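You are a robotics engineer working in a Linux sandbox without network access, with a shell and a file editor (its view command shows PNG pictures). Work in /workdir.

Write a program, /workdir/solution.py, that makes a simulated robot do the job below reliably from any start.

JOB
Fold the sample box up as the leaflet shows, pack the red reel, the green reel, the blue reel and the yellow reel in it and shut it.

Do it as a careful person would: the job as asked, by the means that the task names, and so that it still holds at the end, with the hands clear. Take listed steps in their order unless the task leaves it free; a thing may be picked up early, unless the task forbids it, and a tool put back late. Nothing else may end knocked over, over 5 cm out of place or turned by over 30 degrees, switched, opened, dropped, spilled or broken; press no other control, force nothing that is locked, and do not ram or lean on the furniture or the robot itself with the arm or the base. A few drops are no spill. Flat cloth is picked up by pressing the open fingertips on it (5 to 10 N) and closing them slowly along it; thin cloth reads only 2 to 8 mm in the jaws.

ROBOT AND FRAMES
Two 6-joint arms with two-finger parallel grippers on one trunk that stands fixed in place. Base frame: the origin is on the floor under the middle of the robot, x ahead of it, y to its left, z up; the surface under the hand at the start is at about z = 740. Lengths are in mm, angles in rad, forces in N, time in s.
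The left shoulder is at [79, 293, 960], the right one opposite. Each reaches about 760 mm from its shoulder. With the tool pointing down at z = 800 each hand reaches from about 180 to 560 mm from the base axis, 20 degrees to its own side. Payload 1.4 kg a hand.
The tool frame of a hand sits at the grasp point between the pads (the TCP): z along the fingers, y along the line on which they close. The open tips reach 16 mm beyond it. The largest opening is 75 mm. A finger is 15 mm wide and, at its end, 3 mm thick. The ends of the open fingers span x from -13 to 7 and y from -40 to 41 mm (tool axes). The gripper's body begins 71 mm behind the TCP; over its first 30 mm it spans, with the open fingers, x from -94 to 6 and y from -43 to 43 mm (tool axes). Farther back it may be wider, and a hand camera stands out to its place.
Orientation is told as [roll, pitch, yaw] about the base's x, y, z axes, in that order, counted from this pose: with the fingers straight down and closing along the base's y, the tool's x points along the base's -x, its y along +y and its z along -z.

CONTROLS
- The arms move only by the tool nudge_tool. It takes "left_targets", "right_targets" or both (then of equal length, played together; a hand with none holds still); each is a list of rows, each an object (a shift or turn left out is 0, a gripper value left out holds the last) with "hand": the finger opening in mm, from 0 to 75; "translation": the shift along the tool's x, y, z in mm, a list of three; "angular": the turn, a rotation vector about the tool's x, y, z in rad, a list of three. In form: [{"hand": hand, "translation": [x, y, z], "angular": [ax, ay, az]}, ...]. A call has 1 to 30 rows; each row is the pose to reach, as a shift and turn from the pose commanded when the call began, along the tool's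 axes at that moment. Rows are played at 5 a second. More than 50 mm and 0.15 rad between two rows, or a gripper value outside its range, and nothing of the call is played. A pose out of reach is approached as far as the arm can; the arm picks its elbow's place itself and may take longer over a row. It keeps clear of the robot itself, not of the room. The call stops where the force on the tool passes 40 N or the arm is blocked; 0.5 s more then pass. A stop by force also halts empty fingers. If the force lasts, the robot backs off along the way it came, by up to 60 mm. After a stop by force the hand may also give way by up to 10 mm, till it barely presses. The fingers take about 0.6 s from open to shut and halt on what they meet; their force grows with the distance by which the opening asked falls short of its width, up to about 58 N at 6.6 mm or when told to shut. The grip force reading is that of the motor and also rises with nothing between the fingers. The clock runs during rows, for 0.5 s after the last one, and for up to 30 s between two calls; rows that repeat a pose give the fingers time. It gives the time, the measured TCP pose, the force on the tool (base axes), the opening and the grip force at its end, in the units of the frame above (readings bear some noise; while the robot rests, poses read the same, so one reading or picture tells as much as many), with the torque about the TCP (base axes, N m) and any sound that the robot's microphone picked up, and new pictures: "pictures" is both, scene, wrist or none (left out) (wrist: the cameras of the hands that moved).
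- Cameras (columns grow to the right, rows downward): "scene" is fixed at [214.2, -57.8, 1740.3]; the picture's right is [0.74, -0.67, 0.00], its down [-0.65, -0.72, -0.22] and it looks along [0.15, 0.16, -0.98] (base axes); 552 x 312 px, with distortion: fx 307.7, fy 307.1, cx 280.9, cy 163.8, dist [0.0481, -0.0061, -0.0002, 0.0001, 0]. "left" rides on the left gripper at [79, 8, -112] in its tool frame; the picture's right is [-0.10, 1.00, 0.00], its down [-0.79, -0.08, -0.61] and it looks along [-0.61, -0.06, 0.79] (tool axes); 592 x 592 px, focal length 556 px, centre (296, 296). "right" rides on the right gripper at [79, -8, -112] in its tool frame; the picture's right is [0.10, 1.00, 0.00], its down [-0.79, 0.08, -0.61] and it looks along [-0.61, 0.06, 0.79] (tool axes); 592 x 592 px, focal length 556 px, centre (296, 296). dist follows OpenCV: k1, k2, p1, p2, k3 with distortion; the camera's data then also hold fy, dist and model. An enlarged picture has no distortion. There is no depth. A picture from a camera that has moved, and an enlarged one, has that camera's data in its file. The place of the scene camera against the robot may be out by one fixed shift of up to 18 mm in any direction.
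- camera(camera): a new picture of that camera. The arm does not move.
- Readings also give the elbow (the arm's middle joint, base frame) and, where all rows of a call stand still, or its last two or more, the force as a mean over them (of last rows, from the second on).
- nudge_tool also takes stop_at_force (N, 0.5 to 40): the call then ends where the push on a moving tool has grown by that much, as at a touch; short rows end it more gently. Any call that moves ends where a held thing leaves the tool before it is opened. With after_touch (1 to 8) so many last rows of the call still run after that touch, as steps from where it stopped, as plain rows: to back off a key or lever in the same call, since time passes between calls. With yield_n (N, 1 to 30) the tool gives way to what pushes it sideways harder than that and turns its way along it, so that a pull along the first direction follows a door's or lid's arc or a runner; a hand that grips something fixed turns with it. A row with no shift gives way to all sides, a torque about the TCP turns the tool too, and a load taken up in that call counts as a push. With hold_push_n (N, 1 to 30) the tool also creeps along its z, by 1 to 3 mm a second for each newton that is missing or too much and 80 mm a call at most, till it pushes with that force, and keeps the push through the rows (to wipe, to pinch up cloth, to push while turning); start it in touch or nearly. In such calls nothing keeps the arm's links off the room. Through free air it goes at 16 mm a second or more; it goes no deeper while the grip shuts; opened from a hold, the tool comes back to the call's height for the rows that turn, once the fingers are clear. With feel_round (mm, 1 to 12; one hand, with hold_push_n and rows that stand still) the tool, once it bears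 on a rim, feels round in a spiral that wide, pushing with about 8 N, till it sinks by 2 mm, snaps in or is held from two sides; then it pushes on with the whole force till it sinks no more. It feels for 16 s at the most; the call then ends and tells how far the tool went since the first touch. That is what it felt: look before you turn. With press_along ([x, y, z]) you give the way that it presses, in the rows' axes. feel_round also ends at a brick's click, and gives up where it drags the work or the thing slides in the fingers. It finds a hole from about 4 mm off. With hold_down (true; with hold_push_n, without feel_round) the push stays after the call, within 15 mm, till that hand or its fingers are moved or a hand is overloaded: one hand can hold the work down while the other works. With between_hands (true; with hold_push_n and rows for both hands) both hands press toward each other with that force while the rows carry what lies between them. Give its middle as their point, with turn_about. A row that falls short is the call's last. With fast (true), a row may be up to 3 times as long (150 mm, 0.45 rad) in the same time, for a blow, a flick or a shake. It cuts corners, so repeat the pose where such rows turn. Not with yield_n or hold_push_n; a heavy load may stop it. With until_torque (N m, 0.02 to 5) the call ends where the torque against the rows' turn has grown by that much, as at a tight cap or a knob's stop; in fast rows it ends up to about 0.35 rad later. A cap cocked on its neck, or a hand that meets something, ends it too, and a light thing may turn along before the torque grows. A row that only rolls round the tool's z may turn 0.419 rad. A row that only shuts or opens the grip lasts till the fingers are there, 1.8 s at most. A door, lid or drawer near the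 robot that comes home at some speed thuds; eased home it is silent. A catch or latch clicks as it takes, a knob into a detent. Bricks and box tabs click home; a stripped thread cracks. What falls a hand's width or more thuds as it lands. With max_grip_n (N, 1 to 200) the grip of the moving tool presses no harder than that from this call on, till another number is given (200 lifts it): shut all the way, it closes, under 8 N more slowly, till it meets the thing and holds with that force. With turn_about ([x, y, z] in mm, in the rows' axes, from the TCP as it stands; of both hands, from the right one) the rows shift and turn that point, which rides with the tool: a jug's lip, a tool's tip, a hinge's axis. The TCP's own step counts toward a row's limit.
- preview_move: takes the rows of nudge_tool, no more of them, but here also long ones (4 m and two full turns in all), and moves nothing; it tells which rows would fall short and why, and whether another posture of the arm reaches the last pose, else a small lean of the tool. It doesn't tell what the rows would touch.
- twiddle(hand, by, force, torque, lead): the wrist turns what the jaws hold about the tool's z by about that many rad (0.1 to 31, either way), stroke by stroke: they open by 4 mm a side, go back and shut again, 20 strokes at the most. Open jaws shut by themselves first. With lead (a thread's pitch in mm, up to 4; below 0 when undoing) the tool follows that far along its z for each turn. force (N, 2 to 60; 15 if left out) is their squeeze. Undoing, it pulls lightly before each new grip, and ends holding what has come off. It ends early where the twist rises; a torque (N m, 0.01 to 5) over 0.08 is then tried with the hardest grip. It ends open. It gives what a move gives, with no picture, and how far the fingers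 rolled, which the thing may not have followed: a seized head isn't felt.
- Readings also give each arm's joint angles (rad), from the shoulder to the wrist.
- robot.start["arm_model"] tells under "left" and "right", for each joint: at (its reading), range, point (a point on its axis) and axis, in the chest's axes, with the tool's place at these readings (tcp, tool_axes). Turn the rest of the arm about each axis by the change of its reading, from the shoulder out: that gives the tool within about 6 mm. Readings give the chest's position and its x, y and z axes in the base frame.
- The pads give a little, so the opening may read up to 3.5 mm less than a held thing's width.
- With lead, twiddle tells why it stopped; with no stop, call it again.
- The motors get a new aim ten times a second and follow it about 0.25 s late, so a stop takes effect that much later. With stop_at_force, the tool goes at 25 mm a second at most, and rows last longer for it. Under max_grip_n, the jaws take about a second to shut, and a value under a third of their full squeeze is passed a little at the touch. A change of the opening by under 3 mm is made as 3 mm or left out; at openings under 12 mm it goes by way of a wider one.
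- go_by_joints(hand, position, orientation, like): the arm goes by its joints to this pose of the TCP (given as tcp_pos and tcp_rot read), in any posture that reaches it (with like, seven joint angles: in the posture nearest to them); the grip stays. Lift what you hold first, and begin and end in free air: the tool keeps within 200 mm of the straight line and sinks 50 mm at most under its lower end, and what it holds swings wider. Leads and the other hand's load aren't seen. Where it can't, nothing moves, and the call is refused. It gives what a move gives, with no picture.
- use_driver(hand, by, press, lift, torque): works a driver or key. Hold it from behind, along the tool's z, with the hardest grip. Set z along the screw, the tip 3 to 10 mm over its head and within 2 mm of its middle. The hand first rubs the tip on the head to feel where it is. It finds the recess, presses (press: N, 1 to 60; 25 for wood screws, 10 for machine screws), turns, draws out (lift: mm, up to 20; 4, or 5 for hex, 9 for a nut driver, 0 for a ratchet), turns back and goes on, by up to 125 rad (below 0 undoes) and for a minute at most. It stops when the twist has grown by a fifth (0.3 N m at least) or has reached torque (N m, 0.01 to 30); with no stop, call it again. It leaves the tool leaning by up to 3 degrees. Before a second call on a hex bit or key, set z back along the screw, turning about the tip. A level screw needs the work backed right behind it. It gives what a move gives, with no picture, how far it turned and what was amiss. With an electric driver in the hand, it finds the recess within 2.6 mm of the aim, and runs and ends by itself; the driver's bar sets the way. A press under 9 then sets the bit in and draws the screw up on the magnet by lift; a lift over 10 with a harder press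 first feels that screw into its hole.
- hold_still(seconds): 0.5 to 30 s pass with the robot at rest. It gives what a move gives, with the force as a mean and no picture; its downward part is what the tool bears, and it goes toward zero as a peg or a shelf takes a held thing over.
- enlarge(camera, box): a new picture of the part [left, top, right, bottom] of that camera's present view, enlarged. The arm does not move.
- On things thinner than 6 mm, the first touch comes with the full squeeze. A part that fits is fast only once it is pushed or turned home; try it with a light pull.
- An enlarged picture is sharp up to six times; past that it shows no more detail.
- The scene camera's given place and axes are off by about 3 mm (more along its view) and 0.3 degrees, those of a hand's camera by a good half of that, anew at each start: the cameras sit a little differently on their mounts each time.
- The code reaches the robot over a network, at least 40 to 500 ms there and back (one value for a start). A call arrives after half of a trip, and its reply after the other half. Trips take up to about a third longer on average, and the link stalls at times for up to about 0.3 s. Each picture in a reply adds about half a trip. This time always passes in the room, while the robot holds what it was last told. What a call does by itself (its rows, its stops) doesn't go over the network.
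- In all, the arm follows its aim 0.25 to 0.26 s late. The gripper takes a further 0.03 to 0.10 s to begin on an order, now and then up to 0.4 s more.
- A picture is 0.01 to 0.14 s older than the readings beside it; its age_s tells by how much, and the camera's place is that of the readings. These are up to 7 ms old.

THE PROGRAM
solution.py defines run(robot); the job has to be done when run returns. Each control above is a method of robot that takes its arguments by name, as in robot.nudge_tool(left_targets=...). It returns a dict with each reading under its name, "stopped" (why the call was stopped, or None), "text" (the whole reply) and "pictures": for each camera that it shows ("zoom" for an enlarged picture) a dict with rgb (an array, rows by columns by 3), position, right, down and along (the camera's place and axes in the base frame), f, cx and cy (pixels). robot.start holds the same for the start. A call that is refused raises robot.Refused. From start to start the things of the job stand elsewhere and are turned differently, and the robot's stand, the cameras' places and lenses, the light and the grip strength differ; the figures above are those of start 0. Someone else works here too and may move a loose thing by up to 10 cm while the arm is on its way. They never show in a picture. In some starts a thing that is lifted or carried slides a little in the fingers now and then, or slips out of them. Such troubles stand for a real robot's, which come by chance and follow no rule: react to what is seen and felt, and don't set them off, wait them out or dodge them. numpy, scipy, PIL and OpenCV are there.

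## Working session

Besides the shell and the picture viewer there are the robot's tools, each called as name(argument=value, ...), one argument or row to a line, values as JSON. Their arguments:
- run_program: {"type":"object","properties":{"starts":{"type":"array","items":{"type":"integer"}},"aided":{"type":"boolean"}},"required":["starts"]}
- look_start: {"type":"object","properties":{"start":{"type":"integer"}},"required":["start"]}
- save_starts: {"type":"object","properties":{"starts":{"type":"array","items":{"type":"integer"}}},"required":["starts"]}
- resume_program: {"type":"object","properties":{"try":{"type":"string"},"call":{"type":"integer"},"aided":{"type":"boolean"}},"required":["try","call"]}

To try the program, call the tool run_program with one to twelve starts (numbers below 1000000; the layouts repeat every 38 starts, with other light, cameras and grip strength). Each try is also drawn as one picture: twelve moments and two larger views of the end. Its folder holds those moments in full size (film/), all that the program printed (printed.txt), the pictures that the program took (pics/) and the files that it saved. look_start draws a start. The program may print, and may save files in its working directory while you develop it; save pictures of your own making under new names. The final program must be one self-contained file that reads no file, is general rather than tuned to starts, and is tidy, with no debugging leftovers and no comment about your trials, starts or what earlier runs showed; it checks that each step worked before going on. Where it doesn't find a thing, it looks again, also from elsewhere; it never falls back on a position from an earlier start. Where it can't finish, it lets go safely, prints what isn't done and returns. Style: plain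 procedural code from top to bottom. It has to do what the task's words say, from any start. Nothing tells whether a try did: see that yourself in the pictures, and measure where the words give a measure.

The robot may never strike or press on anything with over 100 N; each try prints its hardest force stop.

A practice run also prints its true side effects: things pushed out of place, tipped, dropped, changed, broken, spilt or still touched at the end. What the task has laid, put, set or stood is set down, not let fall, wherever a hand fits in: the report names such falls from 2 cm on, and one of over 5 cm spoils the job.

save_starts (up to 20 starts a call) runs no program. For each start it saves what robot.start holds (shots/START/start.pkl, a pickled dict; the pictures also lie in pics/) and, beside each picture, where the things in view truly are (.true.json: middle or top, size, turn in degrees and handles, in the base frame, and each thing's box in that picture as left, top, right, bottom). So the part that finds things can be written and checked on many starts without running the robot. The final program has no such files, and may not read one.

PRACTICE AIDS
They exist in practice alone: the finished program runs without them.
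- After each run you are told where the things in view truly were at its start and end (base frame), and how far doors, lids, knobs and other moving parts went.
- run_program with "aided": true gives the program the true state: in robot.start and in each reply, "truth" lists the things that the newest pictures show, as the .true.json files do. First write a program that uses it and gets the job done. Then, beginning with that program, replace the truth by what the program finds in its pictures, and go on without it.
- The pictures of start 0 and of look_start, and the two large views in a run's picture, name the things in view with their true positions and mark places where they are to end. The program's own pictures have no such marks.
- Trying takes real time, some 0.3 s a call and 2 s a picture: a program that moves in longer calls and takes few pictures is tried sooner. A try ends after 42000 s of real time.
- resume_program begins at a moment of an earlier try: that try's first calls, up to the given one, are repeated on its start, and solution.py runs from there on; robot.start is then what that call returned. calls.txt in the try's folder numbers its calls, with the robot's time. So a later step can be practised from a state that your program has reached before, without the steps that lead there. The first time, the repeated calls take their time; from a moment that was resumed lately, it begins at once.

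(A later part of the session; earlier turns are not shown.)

```bash
cd /workdir; cat src/c_steps.py src/c_z_front.py
```

```text
# ---------------------------------------------------------------- steps

TIP = (4, 0, 16)
EVERY = 80


def slide(hand, goal, u):
    """Slides the box to a place under two fingertips that press on a flat panel."""
    def at(z, push=0):
        return way(in_box(u, 0, z), with_box(facing(0, .3)), TIP, -UP * push, 75)

    move(**{hand: travel(hand, at(30), 850)})
    move(step=8, **{hand: [at(2), at(2, 6)]})
    now.box = np.array(goal)
    move(step=10, **{hand: at(2, 6)})
    work(hand, [at(2)] * 2, down=6)
    move(**{hand: [stay(hand, (0, 0, 0)), at(70)]})


def flap(name, hand, hinge, inward, length, heading, lean):
    inward = np.array([*inward, 0.0])
    axes = facing(heading, lean)
    return SimpleNamespace(name=name, hand=hand, hinge=np.array([*hinge, CARD]), inward=inward, length=length,
                           axes=axes, sense=np.sign(axes[:, 1] @ inward))


def astride(f, finger, across, z, roll, gap, push=0, jaw=None, rows=None):
    """The open hand astride a crease, with its inner (1) or outer (-1) fingertip or their middle (0)
    so far inside the crease and over the card, rolled inwards."""
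    return way(in_box(*(f.hinge + f.inward * across + UP * z)), with_box(turn(np.cross(UP, f.inward), roll) @ f.axes),
               (4, finger * f.sense * (gap / 2 + 1.5), 16), -UP * push, gap if jaw is None else jaw, rows)


def break_crease(f, upto=50, push=27):
    """One fingertip holds the blank down while the other takes the flap by its edge and lifts it."""
    hand, out = f.hand, -f.length - 8
    move(options=dict(max_grip_n=15), **{hand: astride(f, -1, out, 10, -.05, 74)})
    move(step=6, **{hand: [astride(f, -1, out, -CARD - .5, -.05, 74), astride(f, -1, out, -CARD, -.05, 74, 3),
                           astride(f, 0, out + 38.5, -1.4, -.026, 74, 14)]})
    now.arms[hand].goal['jaw'] = 0
    move(**{hand: astride(f, 0, out + 42, -1.4, -.026, 74, push, 0, 4)})
    inside = opening(hand) + 1.5 - f.length
    ways = []
    for angle in np.radians(np.arange(0, upto + 1, 2.5)):
        y, z = inside + f.length * np.cos(angle), f.length * np.sin(angle) - 1.4
        roll = np.arctan2(z, y) + .01
        ways.append(astride(f, 1, inside, 0, roll, np.hypot(y, z) - 1.5, push, 0, 1))
    move(**{hand: ways}); state('rolled', hand)
    gap = now.arms[hand].goal['jaw'] = opening(hand)
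    move(**{hand: [astride(f, 1, inside, 0, roll, gap, rows=3), astride(f, 1, inside, 8, roll, 75), astride(f, 0, -10, 60, 0, 74)]})


def hold_down(hand, u, v, push=14, jaw=40, lean=.5, z=2):
    """Presses the blank on the table with two open fingertips, leaning away from the other hand."""
    axes = with_box(facing(-1.4 * SIDE[hand], lean))
    move(**{hand: travel(hand, way(in_box(u, v, 58 + z), axes, TIP, jaw=jaw), 840)})
    move(step=12, **{hand: [way(in_box(u, v, z), axes, TIP), way(in_box(u, v, z), axes, TIP, -UP * push)]})


def lift_off(hand, height=70):
    w = now.arms[hand].goal
    move(**{hand: [way(w['at'], w['axes'], w['tip']), way(w['at'] + UP * height, w['axes'], w['tip'])]})


def work(hand, ways, holder=None, most=16, every=3, down=None, least=None):
    """Takes a hand through waypoints with whatever push they need, while the holder takes that push up."""
    held = holder and now.arms[holder].goal
    for i, w in enumerate(ways):
        push = needed_push(hand, most)
        if least is not None:
            push = push + least * max(0, 1 - push @ least / (least @ least))
        paths = {hand: dict(w, push=push if down is None else np.r_[push[:2], -down])}
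        if holder:
            level = paths[hand]['push'] * [1, 1, 0] * .7
            paths[holder] = dict(held, push=held['push'] * UP - level, twist=-np.cross(w['at'] - held['at'], level) * UP)
        move(**paths)
        if (len(ways) - 1 - i) % every == 0: state('w %s %s' % ((turn(UP, -now.box[2]) @ (w['at'] - in_box(0, 0, 0))).round(), paths[hand]['push'].round(1)), hand)


def stay(hand, push):
    """The waypoint where a hand has really got to."""
    w = now.arms[hand].goal
    return dict(w, at=w['at'] - lag(hand), push=np.array(push, float), twist=np.zeros(3), rows=3)


def ease_off(hand, ways, holder):
    """Takes a hand back through waypoints while its push dies away."""
    push, held = now.arms[hand].goal['push'], now.arms[holder].goal
    move(**{hand: [dict(w, push=push * max(0, 1 - 2 * i / len(ways))) for i, w in enumerate(ways, 1)],
            holder: dict(held, push=held['push'] * UP, twist=np.zeros(3), rows=len(ways) // 2)})


def sweep(f, upto, holder, gap=32, rolls=(-.15, -.48)):
    """The outer finger's pad takes the raised flap by its edge and carries it over, then its tip presses it down."""
    hand, start = f.hand, now.folds[f.name]

    def pad(across, z, roll):
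        axes = with_box(turn(np.cross(UP, f.inward), roll) @ f.axes)
        return way(in_box(*(f.hinge + f.inward * across + UP * (z - CARD / 2))), axes, (4, -f.sense * gap / 2, 16), jaw=gap)

    def on_arc(degrees):
        a, roll = np.radians(degrees), np.interp(degrees, [70, 135], rolls)
        out, normal = np.array([-np.cos(a), np.sin(a)]), np.array([np.sin(a), np.cos(a)])
        depth = np.interp(degrees, [50, 85], [min(f.length * np.sin(np.radians(start)) - 4, 12), 11])
        along = out if a > np.pi / 2 + roll else np.array([np.sin(roll), np.cos(roll)])
        return pad(*(out * f.length - normal * CARD / 2 - along * depth), roll)

    first = on_arc(start)
    outside = dict(first, at=first['at'] - with_box(f.inward) * 9)
    move(step=12, **{hand: [raised(outside, 40), outside, first, dict(first, push=with_box(f.inward) * 2)]})
    work(hand, [on_arc(a) for a in np.arange(start + 3, 70, 6)], holder, 8, every=EVERY, least=with_box(f.inward) * 2)
    work(hand, [on_arc(a) for a in np.r_[np.arange(max(start + 3, 72), upto, 6), upto, upto]], holder, 8, every=EVERY)
    ease_off(hand, [on_arc(a) for a in np.arange(upto, 55, -8)] + [pad(-f.length * .6, f.length + 25, rolls[0])], holder)


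def truth_folds(name, guess):
    state('now'); now.folds = {**now.folds, name: guess, **true_folds()} if not MOCK else dict(now.folds, **{name: guess})


def raise_flap(f, look, hold, upto, least, axes=None, **k):
    """Breaks a flap's crease and folds it so far over that it springs back to about upright."""
    hand, other = f.hand, HAND_ON[-SIDE[f.hand]]
    survey(hand, look)
    for _ in range(5):
        move(**{hand: travel(hand, astride(f, 0, -10, 70, 0, 74), 840)})
        if now.folds.get(f.name, 0) < 12:
            break_crease(f); guess = 22
        else:
            hold_down(other, *hold)
            sweep(SimpleNamespace(**{**vars(f), 'axes': f.axes if axes is None else axes}), upto, other, **k)
            lift_off(other); park(other); guess = least + 5
        survey(hand, look, f.name); state('now')
        if MOCK: now.folds[f.name] = guess
        if now.folds[f.name] >= least:
            return park(hand)
    raise Trouble(f'the {f.name} does not stay up')


def on_panel(name, folds, at, fingers, spine, tip=(0, 0, 16), push=(0, 0, 0), jaw=None):
    """A waypoint told in the flat blank's axes and carried along by a folded panel.

    The fingers point along `fingers`, and their straight backs look as nearly as they can along `spine`.
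    """
    R, shift = panel_pose(name, {**now.folds, **folds})
    z = np.array(fingers) / np.linalg.norm(fingers)
    y = np.cross(z, spine) / np.linalg.norm(np.cross(z, spine))
    return way(in_box(*(R @ at + shift)), with_box(R @ np.column_stack([np.cross(y, z), y, z])), tip, with_box(R @ push), jaw)


def raised(w, height, **changes):
    return dict(w, at=w['at'] + UP * height, **changes)


def grip(hand, w, force):
    """Shuts the fingers at a waypoint and tells the opening that is left."""
    now.arms[hand].goal['jaw'] = 0
    move(settle=2, options=dict(max_grip_n=force), **{hand: dict(w, jaw=0, rows=5)})
    return opening(hand)


def fold_ear(hand, end, first, upto, lean, spine=1, radius=41):
    """Pinches an ear and turns it about its crease; end is -1 in front and 1 behind."""
    s, name = SIDE[hand], f"{hand} {'front' if end < 0 else 'back'} ear"

    def at(angle, jaw, h=26):
        return on_panel(name, {name: angle}, (end * (68.2 + radius), s * (81.5 + h), 0), (end * np.sin(lean), -s * np.cos(lean), 0), -end * X * spine, jaw=jaw)

    first = max(first, now.folds.get(name, 0))
    while upto > 45 and not in_reach(hand, at(upto, 0)):
        upto -= 2
    note(name, upto)
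    move(**{hand: travel(hand, at(first, 36, 75))})
    move(step=15, **{hand: at(first, 36)})
    grip(hand, at(first, 0), 16)
    move(**{hand: [at(a, 0) for a in np.linspace(first, upto, int((upto - first) / 6))]})
    rest = max(first, upto * .53)
    move(**{hand: [at(a, 0) for a in np.linspace(upto, rest + 15, 6)] + [at(rest + 5, 30), at(rest, 30, 80)]})
    truth_folds(name, rest)


def squeeze_ear(hand, end, upto=172, radius=38, h=26):
    """One finger backs the side wall while the other sweeps the ear round and presses it flat."""
    s, name = SIDE[hand], f"{hand} {'front' if end < 0 else 'back'} ear"
    edge, farthest = (7, 30) if end > 0 else (-19, 20)

    def at(angle, force=0, h=h, clear=0):
        a = np.radians(angle)
        inner = np.sin(a) * min(radius, farthest / max(np.cos(a), .1)) - np.interp(angle, [50, 90, 120], [10, 0, -1.5])
        gap = max(inner + 2 + clear, 15 if angle < 90 else 0)
        beyond = min(radius * np.cos(a), farthest) + 1.5 * np.sin(a)
        return on_panel(hand + ' side', {}, (end * (68.2 + beyond), s * (81.5 + h), inner + np.interp(angle, [90, 130], [0, 4])), (0, -s, 0), -X,
                        (edge, -s * gap / 2, 16), force * np.array([-end * np.sin(a) ** .5, 0, max(0, np.cos(a))]), gap)

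    start = now.folds[name] - 18
    move(**{hand: travel(hand, at(start, 0, 75, 10))})
    move(step=15, **{hand: [at(start, 0, h, 10)] + [at(a, 1.3, h, np.interp(a, [110, 135], [10, 0])) for a in np.linspace(start, min(upto, 165), 20)]})
    if upto > 165:
        grip(hand, at(175), 12)
    state('squeezed', hand)
    rest = .59 * upto - 7
    move(**{hand: [at(a) for a in np.linspace(upto - 4, rest - 16, 24)] + [at(rest - 19, 0, 80, 6)]})
    truth_folds(name, rest)


def fold_ears(hand, front=172):
    other = HAND_ON[-SIDE[hand]]
    hold_down(other, -5, 52 * SIDE[other], 12)
    fold_ear(hand, -1, 0, 66, 0, -1, 46); squeeze_ear(hand, -1, front)
    fold_ear(hand, 1, 0, 60, 0); squeeze_ear(hand, 1)
    lift_off(other); park(*HANDS)


def swung(w, pitch, shift=0, height=0, push=(0, 0, 0), twist=0):
    """A waypoint carried along with the box, which is tipped nose down about its front crease, shifted and raised."""
    R, centre = turn(with_box(Y), -np.radians(pitch)), in_box(-71.6, 0, 0)
    return way(centre + R @ (w['at'] - centre) + with_box([shift, 0, height]), R @ w['axes'], w['tip'], with_box(push), w['jaw'],
               twist=with_box(-Y) * twist)


def side_grasp(hand, angle, h=12, jaw=0, u=-48, lean=-.25):
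    s, name = SIDE[hand], hand + ' side'
    return on_panel(name, {name: angle}, (u, s * (81.5 + h), 0), (np.sin(lean), -s * np.cos(lean), 0), -X, jaw=jaw)


def break_front(hand, place, upto=68):
    """Takes the box by a side wall and tips it on to its nose, so that the table bends the front wall up."""
    angle = now.folds[hand + ' side']
    move(**{hand: travel(hand, side_grasp(hand, angle, 75, 30))})
    move(step=15, **{hand: side_grasp(hand, angle, jaw=30)})
    grip(hand, side_grasp(hand, angle), 200); state('grip', hand)
    held = side_grasp(hand, 84)
    nearest = max(place, now.table_edge + 175)

    def tipped(degrees, load=1):
        shift = max(nearest, np.interp(degrees, [5, 30, 56], [345, 395, 445])) - now.box[0]
        down = np.interp(degrees, [0, 15, 30], [6, 6, 4]) * load
        return swung(held, degrees, shift, 0, (load * (15 < degrees < 56) * 1.5, 0, -down), np.interp(degrees, [0, 10, 25], [100, 500, 300]) * load)

    move(step=10, **{hand: [held, tipped(0, 0)]})
    move(**{hand: [tipped(a) for a in np.linspace(0, upto, 24)]}); state('tip', hand)
    move(**{hand: [tipped(a, np.interp(a, [upto / 2, upto], [0, .8])) for a in np.linspace(upto, 0, 18)]})
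    now.box = np.array([place, *now.box[1:]])
    move(step=10, **{hand: [side_grasp(hand, 84), side_grasp(hand, 76), side_grasp(hand, 74, jaw=30), side_grasp(hand, 74, 75, 30, lean=0)]})
    truth_folds('front', upto / 2 - 3)


def hold_side(hand, u=45, upright=92, push=16, lean=0):
    """Pinches a side wall, sets it upright and presses the box on the table by it."""
    angle = now.folds[hand + ' side']
    move(**{hand: travel(hand, side_grasp(hand, angle, 75, 30, u, lean))})
    move(step=15, **{hand: side_grasp(hand, angle, 14, 30, u, lean)})
    grip(hand, side_grasp(hand, angle, 14, 0, u, lean), 200)
    w = side_grasp(hand, upright, 14, 0, u, lean)
    move(step=10, **{hand: [dict(w, push=-UP * push / 3), dict(w, push=-UP * push)]})


def let_side_go(hand, u=45):
    move(**{hand: [side_grasp(hand, 90, 14, 0, u, 0), side_grasp(hand, 88, 14, 30, u, 0), side_grasp(hand, 88, 75, 30, u, 0)]})


def course(keys, step):
    """Rows of numbers a step apart along the line through the key rows, measured by their first two columns."""
    keys = np.array(keys, float)
    length = np.r_[0, np.linalg.norm(np.diff(keys[:, :2], axis=0), axis=1).cumsum()]
    return np.column_stack([np.interp(np.linspace(0, length[-1], int(length[-1] / step) + 2), length, column) for column in keys.T])


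def at_front(hand, finger, u, z, roll=0, jaw=0, lean=.68):
    """The far (1) or near (-1) fingertip of a hand that works on the front wall from its side."""
    s, lean = SIDE[hand], np.interp(u, [-150, -80], [.3, lean])
    return way(in_box(u, s * 46, z), with_box(turn(Y, roll) @ facing(-s * np.pi / 2, lean)), (4, finger * s * jaw / 2, 16), jaw=jaw)


def roll_front(hand):
    """The near finger's pad stands the front wall up and wipes the inner wall over."""
    other, rest = HAND_ON[-SIDE[hand]], now.folds['front']

    def behind(angle, back=0, up=0):
        depth, roll, a = np.interp(angle, [45, 90], [13, 24]), np.interp(angle, [50, 90], [-.15, .1]), np.radians(angle)
        return at_front(hand, -1, -69 - 102 * np.cos(a) - depth * np.tan(roll) - back, 1.4 + 102 * np.sin(a) - depth + up, roll, 40)

    def through(keys):
        return [at_front(hand, -1, *row) for row in course(keys, 3.5)]

    move(step=12, options=dict(max_grip_n=200), **{hand: travel(hand, behind(rest, 12, 50)) + [behind(rest, 12), behind(rest)]})
    work(hand, [behind(angle) for angle in np.linspace(rest + 3, 90, 12)], other, 6, every=20)
    work(hand, through([(-68, 80, .1, 40), (-58, 79, .1, 40), (-49, 73, .1, 40), (-43, 63, .1, 40), (-40, 53, .1, 40), (-39, 44, .1, 25),
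                        (-39, 38, .1, 15)]), other, every=5)
    move(**{hand: stay(hand, -UP * 6), other: stay(other, -UP * 10)}); tab('stay', hand)
    let_side_go(other); tab('free', hand)
    save('half7')


def lock_front(hand):
    """The far fingertip takes the inner wall over and turns it down, and a rolling pinch sets its tabs in their slots."""
    other, s = HAND_ON[-SIDE[hand]], SIDE[hand]

    def pinch(angle, roll=.12, clear=0, up=0, push=0, shut=False):
        a = np.radians(angle)
        u, z = -66 + 35 * np.cos(a) + 1.5 * np.sin(a), 51.5 - 35 * np.sin(a) + 1.5 * np.cos(a)
        jaw = (u + 73.5) * np.cos(roll) + (50 - z) * np.sin(roll) + clear
        axes = with_box(turn(Y, roll) @ facing(-s * np.pi / 2, .55))
        return way(in_box(u, s * 42, z + up), axes, (6, s * jaw / 2, 16), -UP * push, 0 if shut else jaw)

    move(step=12, options=dict(max_grip_n=25), **{hand: travel(hand, pinch(22, 0, 16, 40), 860) + [pinch(22, 0, 16)]}); tab('over', hand, other)
    move(**{hand: [pinch(a, .05, 12, push=np.interp(a, [22, 30], [0, 4])) for a in (26, 30, 34)], other: stay(other, -UP * 2)}); tab('took', hand, other)
    lift_off(other, 60); tab('alone', hand); park(other)
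    for a in np.arange(38, 84, 6):
        move(**{hand: pinch(a, .12, np.interp(a, [34, 52], [12, 0]), push=4)})
        if a in (50, 68, 80): tab('arc %d' % a, hand)
    grip(hand, pinch(90, push=4), 25); tab('pinched', hand); save('home7')
    for roll in .2, .28, .36:
        move(**{hand: dict(pinch(90, roll, up=-(roll - .12) * 12, push=7, shut=True), rows=3)}); tab('roll %.2f' % roll, hand)
    move(**{hand: [pinch(90, .12, shut=True), pinch(90, 0, 25), pinch(90, 0, 25, 70)]})
```

```bash
cd /workdir; cat src/c_zz_lid.py src/c_zy_reels.py src/y_aid.py; for i in 1 2 3 4 5; do echo "--- e$i"; cat src/e$i.py; done
```

```text
def shift_box(hand, goal):
    """Slides the box to a place by a side wall."""
    hold_side(hand, 20, 90, 0)
    now.box = np.array(goal, float)
    move(step=10, settle=2, **{hand: side_grasp(hand, 90, 14, 0, 20, 0)})
    let_side_go(hand, 20)


def press_top(hand):
    """Presses the rolled top of the front wall level."""
    def top(z, push=0):
        return way(in_box(-67, 0, z), with_box(facing(0, .05)), (0, 0, 16), -UP * push, 60)

    move(**{hand: travel(hand, top(70), 850)})
    move(step=6, **{hand: [top(52), top(52, 20), top(52, 20)]})
    move(**{hand: [top(52), top(80)]})


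def raise_tuck():
    raise_flap(flap('tuck', 'left', (250.7, 40), (-1, 0), 39.5, -np.pi / 2, .65), (160, 0, 110), (150, -50, 14, 40, .7), 180, 93, rolls=(-.1, -.1))


def raise_wings():
    for hand in HANDS:
        s = SIDE[hand]
        raise_flap(flap(hand + ' wing', hand, (190, 76.9 * s), (0, -s), 39, 0, .45), (160, 80 * s, 90), (175, -38 * s), 174, 86, facing(0, .2))


def front_grasp(hand, z, jaw, push=0):
    s = SIDE[hand]
    return way(in_box(-68.3, s * 48, z), with_box(facing(-s * np.pi / 2, .85)), TIP, -UP * push, jaw)


def hold_front(hand):
    move(**{hand: travel(hand, front_grasp(hand, 80, 32), 840)})
    move(step=12, **{hand: front_grasp(hand, 35, 32)})
    grip(hand, front_grasp(hand, 35, 0), 40)
    move(**{hand: front_grasp(hand, 35, 0, 10)})


def let_front_go(hand):
    move(**{hand: [stay(hand, (0, 0, 0)), front_grasp(hand, 35, 32), front_grasp(hand, 70, 32)]})
    w = now.arms[hand].goal
    move(**{hand: dict(w, at=w['at'] + with_box([-10, SIDE[hand] * 90, 20]))})


def wing_grasp(hand, back, jaw=0, h=26):
    R, shift = panel_pose(hand + ' wing', {'back': back, hand + ' wing': 92})
    return way(in_box(*(R @ [178, SIDE[hand] * (76.9 + h), 0] + shift)), with_box(facing(0, np.interp(back, [0, 25, 85], [.35, .7, 1.1]))), (-2, 0, 4), jaw=jaw)


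def lift_lid(hand):
    """Takes the lid by a wing and stands it up, while the other hand holds the box down."""
    other = HAND_ON[-SIDE[hand]]
    hold_down(other, 31, SIDE[other] * 38, 18, 24, .8, REEL_TOP)
    move(**{hand: travel(hand, wing_grasp(hand, 0, 30, 80), 850)})
    move(step=12, **{hand: wing_grasp(hand, 0, 30)})
    grip(hand, wing_grasp(hand, 0), 20); state('wing', hand)
    work(hand, [wing_grasp(hand, angle) for angle in np.arange(3, 37, 3)], other, 9, every=4)
    lift_off(other); hold_front(other)
    work(hand, [wing_grasp(hand, angle) for angle in np.arange(43, 86, 6)], other, 5, every=4)
    move(**{hand: [wing_grasp(hand, angle) for angle in np.arange(81, 48, -4)] + [wing_grasp(hand, 45, 30), wing_grasp(hand, 45, 30, 85)]})
    truth_folds('back', 44); save('lifted7')


def behind_lid(hand, angle, clear=0, up=0, push=0):
    """The far finger's pad behind the lid's far end, with the back wall and the lid turned by so much together."""
    back, s = min(angle, 90), SIDE[hand]
    R, shift = panel_pose('lid', {'back': back, 'lid': angle - back})
    end = R @ [250.7, s * 45, -CARD / 2] + shift
    down = R @ [-20, 0, 0] if angle > 90 else np.array([0, 0, -np.interp(angle, [45, 80], [14, 20])])
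    jaw = np.interp(angle, [105, 130], [74, 45])
    return way(in_box(*(end + down + [clear, 0, up])), with_box(facing(-s * np.pi / 2, .65)), (4, s * jaw / 2, 16), -UP * push, jaw)


def shut_lid(hand):
    other, start = HAND_ON[-SIDE[hand]], now.folds['back']
    move(step=15, **{hand: travel(hand, behind_lid(hand, start, 14, 55), 930) + [behind_lid(hand, start, 14), behind_lid(hand, start)]}); state('behind', hand)
    work(hand, [behind_lid(hand, angle) for angle in np.arange(start + 3, 118, 3)], other, 6, every=4)
    let_front_go(other); park(other); state('alone', hand); save('over7')
    work(hand, [behind_lid(hand, angle) for angle in np.arange(120, 181, 3)], None, 5, every=2)
    move(**{hand: dict(behind_lid(hand, 180, push=12), rows=5)}); state('pressed', hand); save('pressed7')
    move(step=8, **{hand: [behind_lid(hand, 180), behind_lid(hand, 180, up=60)]}); state('off', hand)


# ---------------------------------------------------------------- the reels

REEL_WIDTH, REEL_TOP = 54, 23
# Reel: its hue, the hand on its side and its place in the box.
REELS = {'red': (0, 'left', (37, 31)), 'green': (135, 'left', (-15, 31)),
         'blue': (222, 'right', (37, -31)), 'yellow': (46, 'right', (-15, -31))}


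def spot_reels(view):
    """Where a hand's camera sees reels: each is found by its dark hole and named by the hue round that."""
    eye, axes = pose = camera_pose(view)
    middle, steps = eye + axes[:, 2] * (TABLE + REEL_TOP - eye[2]) / axes[2, 2], np.arange(-280, 280, .8)
    grid = np.stack(np.meshgrid(middle[0] + steps, middle[1] + steps, TABLE + REEL_TOP), -1)[:, :, 0]
    rgb = cv2.GaussianBlur(np.float32(view['rgb']), (0, 0), .8) * past_fingers(view)[..., None]
    plan = sample(rgb, project(view, pose, grid))
    ring = np.abs(np.hypot(*np.mgrid[-12:13, -12:13]) - 11) < .7
    bright = plan.max(2)
    holes = cv2.erode(bright, np.uint8(ring), borderValue=0) > 1.7 * cv2.blur(bright, (5, 5)) + 12
    found = {}
    for column, row in cv2.connectedComponentsWithStats(np.uint8(holes))[3][1:]:
        around = np.median(cv2.getRectSubPix(plan, ring.shape, (column, row))[ring], axis=0)
        hue, saturation, _ = cv2.cvtColor(np.float32([[around]]) / 255, cv2.COLOR_RGB2HSV)[0, 0]
        for colour, (own, _, _) in REELS.items():
            if saturation > .15 and abs((hue - own + 180) % 360 - 180) < (12 if own < 90 else 30):
                found[colour] = grid[0, 0, :2] + .8 * np.array([column, row])
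    note('reels', {c: p.round(1).tolist() for c, p in found.items()})
    return found


def at_reel(spot, heading, up=0, back=0, jaw=None, push=0):
    """The fingers on both sides of a reel, leaning so that they take up least room."""
    return way([*spot[:2], TABLE + 9 + up], facing(heading, .35), (0, 0, 16 + back), -UP * push, jaw)


def search(hand, colour):
    """Looks for a reel on a hand's side of the table and in the box."""
    s = SIDE[hand]
    for x, y in (370, 300), (270, 300), (450, 400), (450, 200), (300, 420), (300, 180), (520, 300), (330, 40), (450, 40):
        look_at(hand, [x, s * y, TABLE], 200)
        spot = spot_reels(shoot(hand)).get(colour)
        if spot is not None:
            return spot
    raise Trouble(f'the {colour} reel is not to be seen')


def heading_for(hand, spot, attempt):
    """A heading at which the hand can take a reel and stays off the robot's platform."""
    reach = spot - now.arms[hand].points[0][:2]
    headings = np.arctan2(reach[1], reach[0]) - SIDE[hand] * np.array([0, .7, -.7, 1.2, -1.2, 1.6, -1.6])
    good = [heading for heading in headings if spot[0] - 135 * np.cos(heading) - 60 * abs(np.sin(heading)) > 172
            and all(in_reach(hand, at_reel(spot, heading, *offset)) for offset in ((0, 0), (0, 75), (125, 0)))]
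    if not good:
        raise Trouble(f'a reel at {spot.round()} is out of reach')
    return good[attempt % len(good)]


def pick(hand, colour, spot, attempt):
    """Looks at a reel from close by until it is under the fingers and takes it; tells whether it is held."""
    for _ in range(4):
        heading = heading_for(hand, spot, attempt)
        move(settle=2, **{hand: travel(hand, at_reel(spot, heading, 0, 75, 75), 835)})
        last, spot = spot, spot_reels(shoot(hand)).get(colour)
        if spot is None:
            spot = search(hand, colour)
        elif np.linalg.norm(spot - last) < 12:
            move(step=15, **{hand: [at_reel(spot, heading, 22), at_reel(spot, heading)]})
            width = grip(hand, at_reel(spot, heading), 25); state('grip', hand)
            if abs(width - REEL_WIDTH + 1) < 5:
                move(step=15, **{hand: at_reel(spot, heading, 70)})
                return opening(hand) > REEL_WIDTH - 6
            move(**{hand: [at_reel(spot, heading, jaw=75), at_reel(spot, heading, 70)]})
            break
    return False


def put(hand, u, v):
    """Lowers the held reel where there is room, slides it to its place and lets go."""
    heading, start = now.box[2], in_box(u - 12, v, 0)
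    move(**{hand: travel(hand, at_reel(start, heading, 65), 835)})
    move(step=8, **{hand: [at_reel(start, heading, 1), at_reel(in_box(u, v, 0), heading, 0), at_reel(in_box(u, v, 0), heading, -1, push=1)]})
    state('put', hand)
    jaw = now.arms[hand].goal['jaw'] = opening(hand) + 7
    move(step=12, **{hand: [dict(at_reel(in_box(u, v, 0), heading, jaw=jaw), rows=3), at_reel(in_box(u, v, 0), heading, 70)]})


def reels_in_box(hand):
    """The places, in the box frame, of the reels that lie in the box."""
    view = survey(hand, (-5, 0, 135))
    spots = {colour: (spot - now.box[:2]) @ turn(UP, now.box[2])[:2, :2] for colour, spot in spot_reels(view).items()}
    note('in box', {c: p.round(1).tolist() for c, p in spots.items()})
    return spots


def pack(colour):
    _, hand, place = REELS[colour]
    reels_in_box(hand)
    if pick(hand, colour, search(hand, colour), 0):
        put(hand, *place)
    park(hand)

# ================================================================ development aids
import pickle, os, time
np.set_printoptions(precision=2, suppress=True, linewidth=190)
NAMES = {'inner wall': 'inner', 'wall top': 'top', 'front wall': 'front', 'back wall': 'back', 'left lid wing': 'left wing', 'right lid wing': 'right wing', 'lid flap': 'tuck'}
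_call = call
now.count = 0; now.truth = []; now.shots = []
MOCK = bool(os.environ.get('MOCK'))
def call(control, **a):
    r = _call(control, **a); now.count += 1
    if r.get('truth'): now.truth = r['truth']
    odd = [l for l in r['text'].split('\n') if not l.startswith(('left_', 'right_', 'chest', 't:', 'left joints', 'right joints')) and l.strip()]
    if odd and control == 'nudge_tool': print('   TEXT', now.count, odd)
    return r
def note(*a):
    if not MOCK: print('  .', *a)
def true_box():
    if MOCK and now.box is not None: return now.box
    for t in now.truth:
        if t['name'] == 'sample box': return np.array([t['centre'][0], t['centre'][1], np.radians((t['yaw'] + 180) % 180 - 90)])
    return now.box
def true_folds():
    out = {}
    for t in now.truth:
        if 'now' in t and t['name'].startswith('sample box '):
            n = t['name'][11:]; out['tuck' if 'tuck' in n else NAMES.get(n, n)] = t['now']
    return out
def scene(): call('camera', camera='scene')
def zoom(u=0, v=0, size=200):
    c = call('camera', camera='scene')['pictures']['scene']; d = (in_box(u, v, 20) - c['position']) @ np.column_stack([c['right'], c['down'], c['along']])
    x, y = c['f'] * d[:2] / d[2] + [c['cx'], c['cy']]; k = size * c['f'] / d[2]
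    return call('enlarge', camera='scene', box=[int(max(0, x - k * 1.3)), int(max(0, y - k * .75)), int(x + k * 1.3), int(y + k * .75)])['pictures']['zoom']
def state(tag, *hands, look=True):
    if MOCK: return
    if look: scene()
    s = f'{tag} #{now.count}'
    for h in hands:
        w = now.arms[h].goal; p, R = tool_pose(h)
        s += f" {h[0]} e{(turn(UP, now.box[2]).T @ (p + R @ w['tip'] - w['at'])).round().astype(int).tolist()} F{np.round(now.reply[h + '_force']).astype(int).tolist()} o{opening(h)} g{now.reply[h + '_grasp_force']:.0f}".replace(', ', ',')
    b = [t for t in now.truth if t['name'] == 'sample box']
    if b: s += f" | {b[0]['centre'][0]:.0f},{b[0]['centre'][1]:.0f},{b[0]['centre'][2]:.0f} y{b[0]['yaw'] + 90:.0f} t{b[0]['tilt']}"
    seen = vars(now).setdefault('shown', {}); new = {n: a for n, a in true_folds().items() if abs(a - seen.get(n, 0)) > 1.5}; seen.update(new)
    s += ' ' + ' '.join((''.join(w[0] for w in n.split()) if ' ' in n else n) + f'={a:.0f}' for n, a in sorted(new.items()))
    print(s, now.sounds); now.sounds = ''
def save(name):
    if MOCK: return
    print('CHECKPOINT', name, 'call', now.count)
    pickle.dump({k: v for k, v in vars(now).items() if k not in ('robot', 'shots')}, open(f'/workdir/ck/{name}.pkl', 'wb'))
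def restore(robot, name):
    vars(now).update(pickle.load(open(f'/workdir/ck/{name}.pkl', 'rb'))); now.robot = robot
    for a in now.arms.values(): a.goal.setdefault('twist', np.zeros(3))
    if MOCK: robot.adopt(now)
    elif abs(robot.start['t'] - now.reply['t']) > .8: print('RESUME MISMATCH', robot.start['t'], now.reply['t'])
if MOCK:
    match_outline = lambda *a: True
    fit_errors = lambda *a: []
    study = lambda hand: shoot(hand); place_box = lambda *a: True; crease_angle = lambda v, n: now.folds.get(n, 0)

_aims = aims
now.room = 9
def aims(hand, rows):
    out = _aims(hand, rows); w = min(out, key=lambda r: r.room)
    if MOCK and w.room < .04: print('   room', hand, now.count, round(w.room, 3), w.goal['at'].round(), w.aim)
    return out

def room(hand, w):
    arm = now.arms[hand]; p = w['at'] - w['axes'] @ w['tip']; q = posture(hand, p, w['axes']); q, miss = inverse(arm, p, w['axes'], q)
    r = np.minimum(q - arm.limits[:, 0], arm.limits[:, 1] - q)
    return f'{r.min():5.2f}j{r.argmin()}' if miss < 1 else '  far  '
if MOCK:
    needed_push = lambda hand, most, gain=.7: np.zeros(3)
    if os.environ.get('NOPUSH'): STIFFNESS = STIFFNESS * 1000

def tab(tag, *hands):
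    if MOCK: return
    f = {}
    for c in ('scene', 'right', 'left'):
        call('camera', camera=c); f.update(true_folds())
        if c == 'scene': state(tag, *hands, look=False)
        if {'front', 'top', 'inner'} <= set(f): break
    if {'front', 'top', 'inner'} <= set(f):
        R, s = panel_pose('inner', f); print('      f/t/i', f['front'], f['top'], f['inner'], 'tab', (R @ [-173.9, 0, 0] + s)[[0, 2]].round(1))
    else: print(f)

RECT = {'base': (-71.6, 71.5, -81.5, 81.5), 'front': (-119.7, -71.6, -81.8, 81.8), 'top': (-126.4, -119.7, -78.2, 78.2), 'inner': (-171, -126.4, -77, 77),
        'back': (71.5, 119.6, -80.8, 80.8), 'lid': (119.6, 250.7, -76.9, 76.9), 'tuck': (250.7, 290.2, -65, 65), 'left side': (-68.2, 68.2, 81.5, 128.1),
        'left front ear': (-127, -68.2, 84, 126.4), 'left back ear': (68.2, 122.6, 84, 126.4), 'left wing': (150, 235, 76.9, 115.8)}
RECT.update({n.replace('left', 'right'): (a, b, -d, -c) for n, (a, b, c, d) in RECT.items() if 'left' in n})
def hull_points(o):
    t = np.linspace(0, 1, 39)[:, None]; out = []
    for s in 1, -1:
        a = np.array([[7, o / 2, 16], [7, o / 2 + 3, 16], [-8, o / 2 + 3, 16], [-8, o / 2, 16]]); b = np.array([[7, o / 2, -60], [7, o / 2 + 27, -60], [-80, o / 2 + 27, -60], [-80, o / 2, -60]])
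        for i in range(4):
            for k in np.linspace(0, 1, 7)[:-1]:
                out.append(((a[i] * (1 - k) + a[(i + 1) % 4] * k) * (1 - t) + (b[i] * (1 - k) + b[(i + 1) % 4] * k) * t) * [1, s, 1])
    g = lambda x, y, z: np.stack(np.meshgrid(x, y, z), -1).reshape(-1, 3)
    w = max(o / 2 + 27, 43)
    out += [g(np.linspace(-94, 7, 18), np.linspace(-w, w, 18), [-62, -75]), g([-60, -30, 7], np.linspace(-65, 65, 20), [-80, -100]), g(np.linspace(60, 100, 8), np.linspace(-30, 30, 10), [-105, -125])]
    return np.concatenate(out)
def clearance(p, R, o, folds, limit=12):
    P = (hull_points(o) @ R.T + p - in_box(0, 0, 0)) @ turn(UP, now.box[2]); H = hull_points(o); out = {}
    for n, (a, b, c, d) in RECT.items():
        Q, s = panel_pose(n, folds); L = (P - s) @ Q
        e = np.abs(L - [(a + b) / 2, (c + d) / 2, 0]) - [(b - a) / 2, (d - c) / 2, 1.4]
        dist = np.linalg.norm(e.clip(0), axis=1) + e.max(1).clip(max=0)
        if dist.min() < limit: out[n] = f'{dist.min():.0f}@{H[dist.argmin()].round().astype(int).tolist()}'.replace(' ', '')
    if P[:, 2].min() < limit: out['table'] = f'{P[:, 2].min():.0f}'
    return out
def clear_way(w, folds, o=None, limit=12): return clearance(w['at'] - w['axes'] @ w['tip'], w['axes'], w['jaw'] if o is None else o, {**now.folds, **folds}, limit)

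_shoot = shoot
def shoot(hand):
    v = _shoot(hand)
    if not MOCK:
        now.shots.append(dict(view=v, arms=pickle.loads(pickle.dumps(now.arms)), box=now.box, folds=dict(now.folds), truth=now.truth, count=now.count))
        pickle.dump(now.shots, open('views.pkl', 'wb'))
    return v
if MOCK:
    def spot_reels(view):
        r = [np.array(t['centre'][:2]) for f in ('scene', 'left', 'right') for t in __import__('json').load(open(f"/workdir/shots/{__import__('sys').argv[1]}/pics/000_{f}.true.json"))['things'] if t['name'] == 'reel']
        r = sorted({tuple(p) for p in r}, key=lambda p: -p[1])
        return dict(zip(REELS, map(np.array, r)))
    _grip = grip
    def grip(hand, w, force):
        o = _grip(hand, w, force)
        if w['tip'][2] == 16 and abs(w['at'][2] - 749) < .1: o = now.reply[hand + '_opening'] = now.arms[hand].goal['jaw'] = 53
        return o
--- e1
def run(robot):
    set_up(robot); park(*HANDS); scene(); now.box = true_box() + [5, -4, .01]
    m = calibrate()
    save('cal7')
    u = float(np.clip(350 - now.box[0], 10, 45))
    for hand in HANDS:
        s = SIDE[hand]
        raise_flap(flap(hand + ' side', hand, (u, 81.5 * s), (0, -s), 46.6, 0, .2), (u - 10, -48 * s), 143, last=9)
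        park(hand)
    park(*HANDS); zoom(); save('sides7')
--- e2
def run(robot):
    restore(robot, 'cal7'); now.table_edge = 120
    for hand in HANDS:
        s = SIDE[hand]; u = np.clip(350 - now.box[0], 10, 45)
        raise_flap(flap(hand + ' side', hand, (u, 81.5 * s), (0, -s), 46.6, 0, .2), (u - 10, -48 * s), 138)
        park(*HANDS)
    save('sides7')
    for hand in HANDS:
        fold_ears(hand, 172 if hand == 'left' else 128)
    save('ears7')
    break_front('left', 378); state('put'); now.box = true_box()
    hold_side('left'); state('held', 'left'); now.box = true_box(); save('held7')
    roll_front('right'); state('off')
    let_side_go('left'); state('free'); park(*HANDS); zoom()
    save('rolled7')
--- e3
def run(robot):
    restore(robot, 'sides7')
    for hand in 'right', 'left':
        other = HAND_ON[-SIDE[hand]]
        hold_down(other, -5, 52 * SIDE[other], 12)
        fold_ear(hand, -1, 0, 66, 0, -1, 46); squeeze_ear(hand, -1)
        fold_ear(hand, 1, 0, 60, 0); squeeze_ear(hand, 1)
        lift_off(other); park(*HANDS)
    zoom(); save('ears7')
    now.table_edge = 306 - 205
    held = break_front('left'); zoom()
    save('front7')
--- e4
import re
def run(robot):
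    set_up(robot); park(*HANDS)
    rng = np.random.default_rng(1); out = []; t0 = time.time()
    while len(out) < (3 if MOCK else 1400) and time.time() - t0 < 1500:
        P = {}
        for h in HANDS:
            s = SIDE[h]
            R = turn(X, -s * rng.uniform(-.15, .35)) @ turn(Y, rng.uniform(-.3, .3)) @ facing(-s * rng.choice([0, 0, 1.57, 1.57, rng.uniform(-.6, 2.1)]), rng.uniform(-.1, .6))
            P[h] = np.array([rng.uniform(290, 440), s * rng.uniform(10, 80), rng.uniform(765, 850)]), R, float(rng.choice([0, 0, 40, 75]))
        if any(room(h, way(p + Y * SIDE[h] * d, R))[:4].strip() in ('far',) or float(room(h, way(p + Y * SIDE[h] * d, R))[:5]) < .03 for h, (p, R, j) in P.items() for d in (0, 150) if 'far' not in room(h, way(p + Y * SIDE[h] * d, R))): continue
        mover = rng.choice(HANDS); a = {}
        for h, (p, R, jaw) in P.items():
            p0, R0 = now.arms[h].sent
            pts = [p + Y * SIDE[h] * 230, p - Y * SIDE[h] * 120] if h == mover else [p, p]
            a[h + '_targets'] = [dict(translation=(R0.T @ (q - p0)).tolist(), angular=vector(R0.T @ R).tolist(), hand=jaw) for q in pts]
        try: out.append((P, str(mover), robot.preview_move(**a)['text']))
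        except robot.Refused as e: print(e); break
    if not MOCK: pickle.dump((out, now.arms), open('/workdir/ck/pairs.pkl', 'wb'))
    print(len(out), time.time() - t0, out[0][-1][:400])
--- e5
def run(robot):
    restore(robot, 'packed7')
    if MOCK:
        f = lambda d, *k: {n: v for n, v in d.items() if n not in ('front', 'top', 'inner', 'right front ear') + k}
        for b in 36, 85: print(b, f(clear_way(wing_grasp('left', b), {'back': b}, 3, 8), 'left wing'))
        print('reel', clear_way(way(in_box(31, -38, 23), with_box(facing(1.4, .8)), TIP), {'back': 36}, 24))
        for a in 105, 117, 123, 140, 170:
            F = {'back': min(a, 90), 'lid': max(0, a - 90)}; print(a, clear_way(behind_lid('left', a), F, limit=8), '| holder', f(clear_way(front_grasp('right', 35, 9), F, 9, 10)) if a < 130 else '')
    lift_lid('left'); shut_lid('left'); park('left'); zoom(); state('end')
```

```bash
cd /workdir; cat runs/083_start7/printed.txt | cut -c1-220; ls runs/083_start7 runs/083_start7/film runs/083_start7/pics | head -60; cat shots/7/pics/000_scene.true.json | head -c 4500
```

```text
wing #542 l e[-1,2,-1] F[0,0,3] o2.7 g23 | 339,3,741 y0 t0 lw=90 
w [170.  76.  49.] [-1.6 -0.1  3.8] #547 l e[0,2,-5] F[7,-3,-5] o2.7 g23 | 339,3,741 y0 t0 back=12 lid=-3 
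w [158.  76.  68.] [-2.8 -0.2  6.5] #552 l e[-2,2,-3] F[6,-3,-6] o2.7 g23 | 339,3,741 y0 t0 back=28 lid=-7 
w [142.  76.  85.] [-2.7 -0.7  7.6] #557 l e[-2,3,-2] F[5,-1,-8] o2.7 g23 | 339,3,741 y0 t0 back=41 lid=-10 
w [100.  76. 107.] [-3.3 -1.6  3.4] #567 l e[8,3,8] F[7,-1,-4] o2.7 g21 | 342,0,748 y2 t5 back=54 lid=-8 top=83 
w [ 55.  76. 110.] [-3.1 -3.7 -1.2] #572 l e[4,0,5] F[6,1,0] o2.7 g21 | 341,-1,744 y2 t2 back=82 top=80 
now #574 | 342,-2,742 y1 t0 back=31 lid=3 top=79 
CHECKPOINT lifted7 call 574
behind #577 l e[-1,2,-9] F[8,-2,-1] o73.7 g0 | 342,-2,742 y1 t0  
w [221.  45.  86.] [-0.4  0.3  1.3] #579 l e[2,-1,3] F[5,-2,-1] o73.7 g0 | 342,-2,742 y1 t0  
w [197.  45. 115.] [-1.3  0.3  1. ] #584 l e[1,-1,3] F[5,-1,-1] o73.7 g0 | 341,-2,742 y1 t0 back=43 lid=4 
w [168.  45. 136.] [-1.5  0.1  0.4] #589 l e[-2,1,-2] F[8,-2,1] o73.7 g0 | 341,-2,742 y1 t0 back=55 lid=7 
w [135.  45. 151.] [-0.9  0.3  1.2] #594 l e[0,0,-1] F[5,-2,1] o73.7 g0 | 341,-2,742 y1 t0 back=65 
w [ 98.  45. 159.] [-0.8  0.2  1. ] #599 l e[-1,0,1] F[6,-1,0] o73.7 g1 | 341,-2,742 y1 t0 back=76 lid=10 
w [ 66.  45. 160.] [-0.7  0.2  0.5] #604 l e[0,-1,1] F[7,-2,2] o73.7 g0 | 341,-2,742 y1 t0 back=86 
w [ 43.  45. 157.] [-0.7  0.3 -0. ] #609 l e[2,-1,0] F[5,-2,0] o73.7 g0 | 341,-2,742 y1 t0 back=91 lid=15 
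w [ 21.  45. 148.] [-1.3  0.3 -0.1] #614 l e[2,0,1] F[4,-1,0] o59.7 g0 | 341,-2,742 y1 t0 lid=26 
alone #618 l e[0,0,1] F[4,-1,1] o59.7 g0 | 339,-2,741 y1 t0  
CHECKPOINT over7 call 618
w [ 17.  45. 146.] [-1.2  0.2 -0.5] #620 l e[-2,1,-1] F[5,-2,1] o56.6 g0 | 338,-2,741 y2 t0 lid=28 
w [  7.  45. 140.] [-0.8  0.1 -0.6] #623 l e[-1,0,-1] F[5,0,1] o49.8 g0 | 334,-2,741 y4 t0 lid=31 
w [ -2.  45. 133.] [-0.9  0.1 -0.5] #626 l e[1,0,1] F[4,-1,1] o46.0 g1 | 332,-2,741 y5 t0 lid=35 
w [-10.  45. 125.] [-0.7  0.1 -0.7] #629 l e[0,-1,1] F[4,-2,1] o46.0 g0 | 332,-2,741 y5 t0 lid=41 
w [-18.  45. 116.] [-0.5  0.2 -1.1] #632 l e[0,-1,1] F[4,-2,1] o46.0 g0 | 332,-2,741 y5 t0 lid=48 
w [-24.  45. 106.] [-0.5 -0.  -1. ] #635 l e[-1,2,0] F[4,0,0] o46.0 g1 | 332,-2,741 y5 t0 lid=54 
w [-29.  45.  96.] [-0.3 -0.6 -1.7] #638 l e[-1,1,-4] F[0,0,2] o46.0 g0 | 332,-2,741 y5 t0 lid=63 
w [-34.  45.  85.] [-0.9  0.4  0.6] #641 l e[0,0,0] F[1,0,4] o46.0 g0 | 332,-2,741 y5 t0 lid=68 
w [-37.  45.  74.] [-0.8  0.4  0.4] #644 l e[-1,0,0] F[2,0,3] o46.0 g0 | 332,-2,741 y5 t0 lid=74 
w [-39.  45.  63.] [-0.6  0.4  0.4] #647 l e[-1,0,0] F[0,1,3] o46.0 g0 lid=81 
w [-40.  45.  51.] [-0.5  0.5  0.8] #650 l e[-1,1,-2] F[2,0,2] o46.0 g0 lid=89 
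pressed #652 l e[-2,4,-7] F[-2,1,13] o45.6 g0 lid=93 
CHECKPOINT pressed7 call 652
off #654 l e[1,1,0] F[0,-1,-2] o46.0 g0 | 329,1,741 y5 t0 back=83 lid=65 
end #658 | 329,1,741 y5 t0 lbe=90 
runs/083_start7:
calls.txt
film
film.png
pics
printed.txt
solution.py

runs/083_start7/film:
00_850s.png
01_1000s.png
02_1056s.png
03_1080s.png
04_1095s.png
05_1108s.png
06_1132s.png
07_1138s.png
08_1145s.png
09_1152s.png
10_1163s.png
11_1168s.png

runs/083_start7/pics:
603_scene.json
603_scene.png
608_scene.json
608_scene.png
613_scene.json
613_scene.png
618_scene.json
618_scene.png
628_scene.json
628_scene.png
633_scene.json
633_scene.png
635_scene.json
635_scene.png
638_scene.json
638_scene.png
640_scene.json
640_scene.png
645_scene.json
645_scene.png
650_scene.json
650_scene.png
655_scene.json
655_scene.png
660_scene.json
660_scene.png
665_scene.json
665_scene.png
670_scene.json
670_scene.png
675_scene.json
675_scene.png
679_scene.json
679_scene.png
681_scene.json
681_scene.png
684_scene.json
{"time_s": 0.0, "things": [{"name": "sample box", "centre": [306.0, -21.0, 741.0], "size": [163.0, 143.0, 3.0], "yaw": -90.0, "tilt": 0, "foot_top_z": [740.0, 743.0], "box": [224, 150, 288, 211]}, {"name": "reel", "centre": [336.0, 304.0, 754.0], "size": [54.0, 54.0, 20.0], "yaw": 93.0, "tilt": 0, "foot_top_z": [744.0, 764.0], "box": [187, 103, 204, 119]}, {"name": "sample box inside", "top": [307.0, -21.0, 743.0], "size": [136.0, 106.0], "yaw": -90.0}, {"name": "reel", "centre": [246.0, 299.0, 754.0], "size": [54.0, 54.0, 20.0], "yaw": 93.0, "tilt": 0, "foot_top_z": [744.0, 764.0], "box": [168, 121, 186, 138]}, {"name": "reel", "centre": [303.0, -382.0, 754.0], "size": [54.0, 54.0, 20.0], "yaw": -19.0, "tilt": 0, "foot_top_z": [744.0, 764.0], "box": [329, 247, 346, 264]}, {"name": "reel",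 "centre": [332.0, -297.0, 754.0], "size": [54.0, 54.0, 20.0], "yaw": -19.0, "tilt": 0, "foot_top_z": [744.0, 764.0], "box": [315, 221, 332, 239]}, {"name": "sample box left side", "centre": [305.0, 85.0, 741.0], "moves": "turns", "axis": [1.0, 0.01, 0.0], "pivot": [305.0, 61.0, 741.0], "now": -0.0, "shut_open": [90.0, 0.0], "box": [215, 141, 252, 178]}, {"name": "sample box right back ear", "centre": [401.0, -126.0, 741.0], "handles": [[422.0, -121.0, 741.0]], "moves": "turns", "axis": [0.01, -1.0, 0.0], "pivot": [374.0, -127.0, 741.0], "now": 0.0, "shut_open": [90.0, 0.0]}, {"name": "sample box right side", "centre": [306.0, -126.0, 741.0], "moves": "turns", "axis": [-1.0, -0.01, 0.0], "pivot": [306.0, -102.0, 741.0], "now": -0.0, "shut_open": [90.0, 0.0], "box": [260, 181, 291, 215]}, {"name": "sample box left back ear", "centre": [400.0, 85.0, 741.0], "handles": [[421.0, 76.0, 741.0]], "moves": "turns", "axis": [0.01, -1.0, 0.0], "pivot": [373.0, 86.0, 741.0], "now": 0.0, "shut_open": [90.0, 0.0], "box": [243, 132, 263, 149]}, {"name": "sample box left front ear", "centre": [207.0, 84.0, 741.0], "handles": [[185.0, 74.0, 741.0]], "moves": "turns", "axis": [-0.01, 1.0, 0.0], "pivot": [237.0, 85.0, 741.0], "now": -0.0, "shut_open": [90.0, 0.0], "box": [205, 170, 224, 190]}, {"name": "sample box back wall", "centre": [401.0, -20.0, 741.0], "moves": "turns", "axis": [0.01, -1.0, 0.0], "pivot": [377.0, -20.0, 741.0], "now": -0.0, "shut_open": [90.0, 0.0], "box": [253, 140, 296, 180]}, {"name": "sample box right lid wing", "centre": [495.0, -115.0, 741.0], "handles": [[507.0, -129.0, 741.0]], "moves": "turns", "axis": [-1.0, -0.01, 0.0], "pivot": [492.0, -97.0, 741.0], "now": 0.0, "shut_open": [90.0, 0.0]}, {"name": "sample box right front ear", "centre": [209.0, -127.0, 741.0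], "handles": [[186.0, -123.0, 741.0]], "moves": "turns", "axis": [-0.01, 1.0, 0.0], "pivot": [238.0, -127.0, 741.0], "now": -0.0, "shut_open": [90.0, 0.0], "box": [248, 211, 265, 231]}, {"name": "sample box front wall", "centre": [210.0, -21.0, 741.0], "moves": "turns", "axis": [-0.01, 1.0, 0.0], "pivot": [234.0, -21.0, 741.0], "now": -0.0, "shut_open": [90.0, 0.0], "box": [213, 179, 259, 222]}, {"name": "second sample tray", "centre": [318.0, -340.0, 746.0], "size": [160.0, 200.0, 12.0], "yaw": -19.0, "tilt": 0, "foot_top_z": [740.0, 752.0], "box": [303, 204, 368, 284]}]}
```

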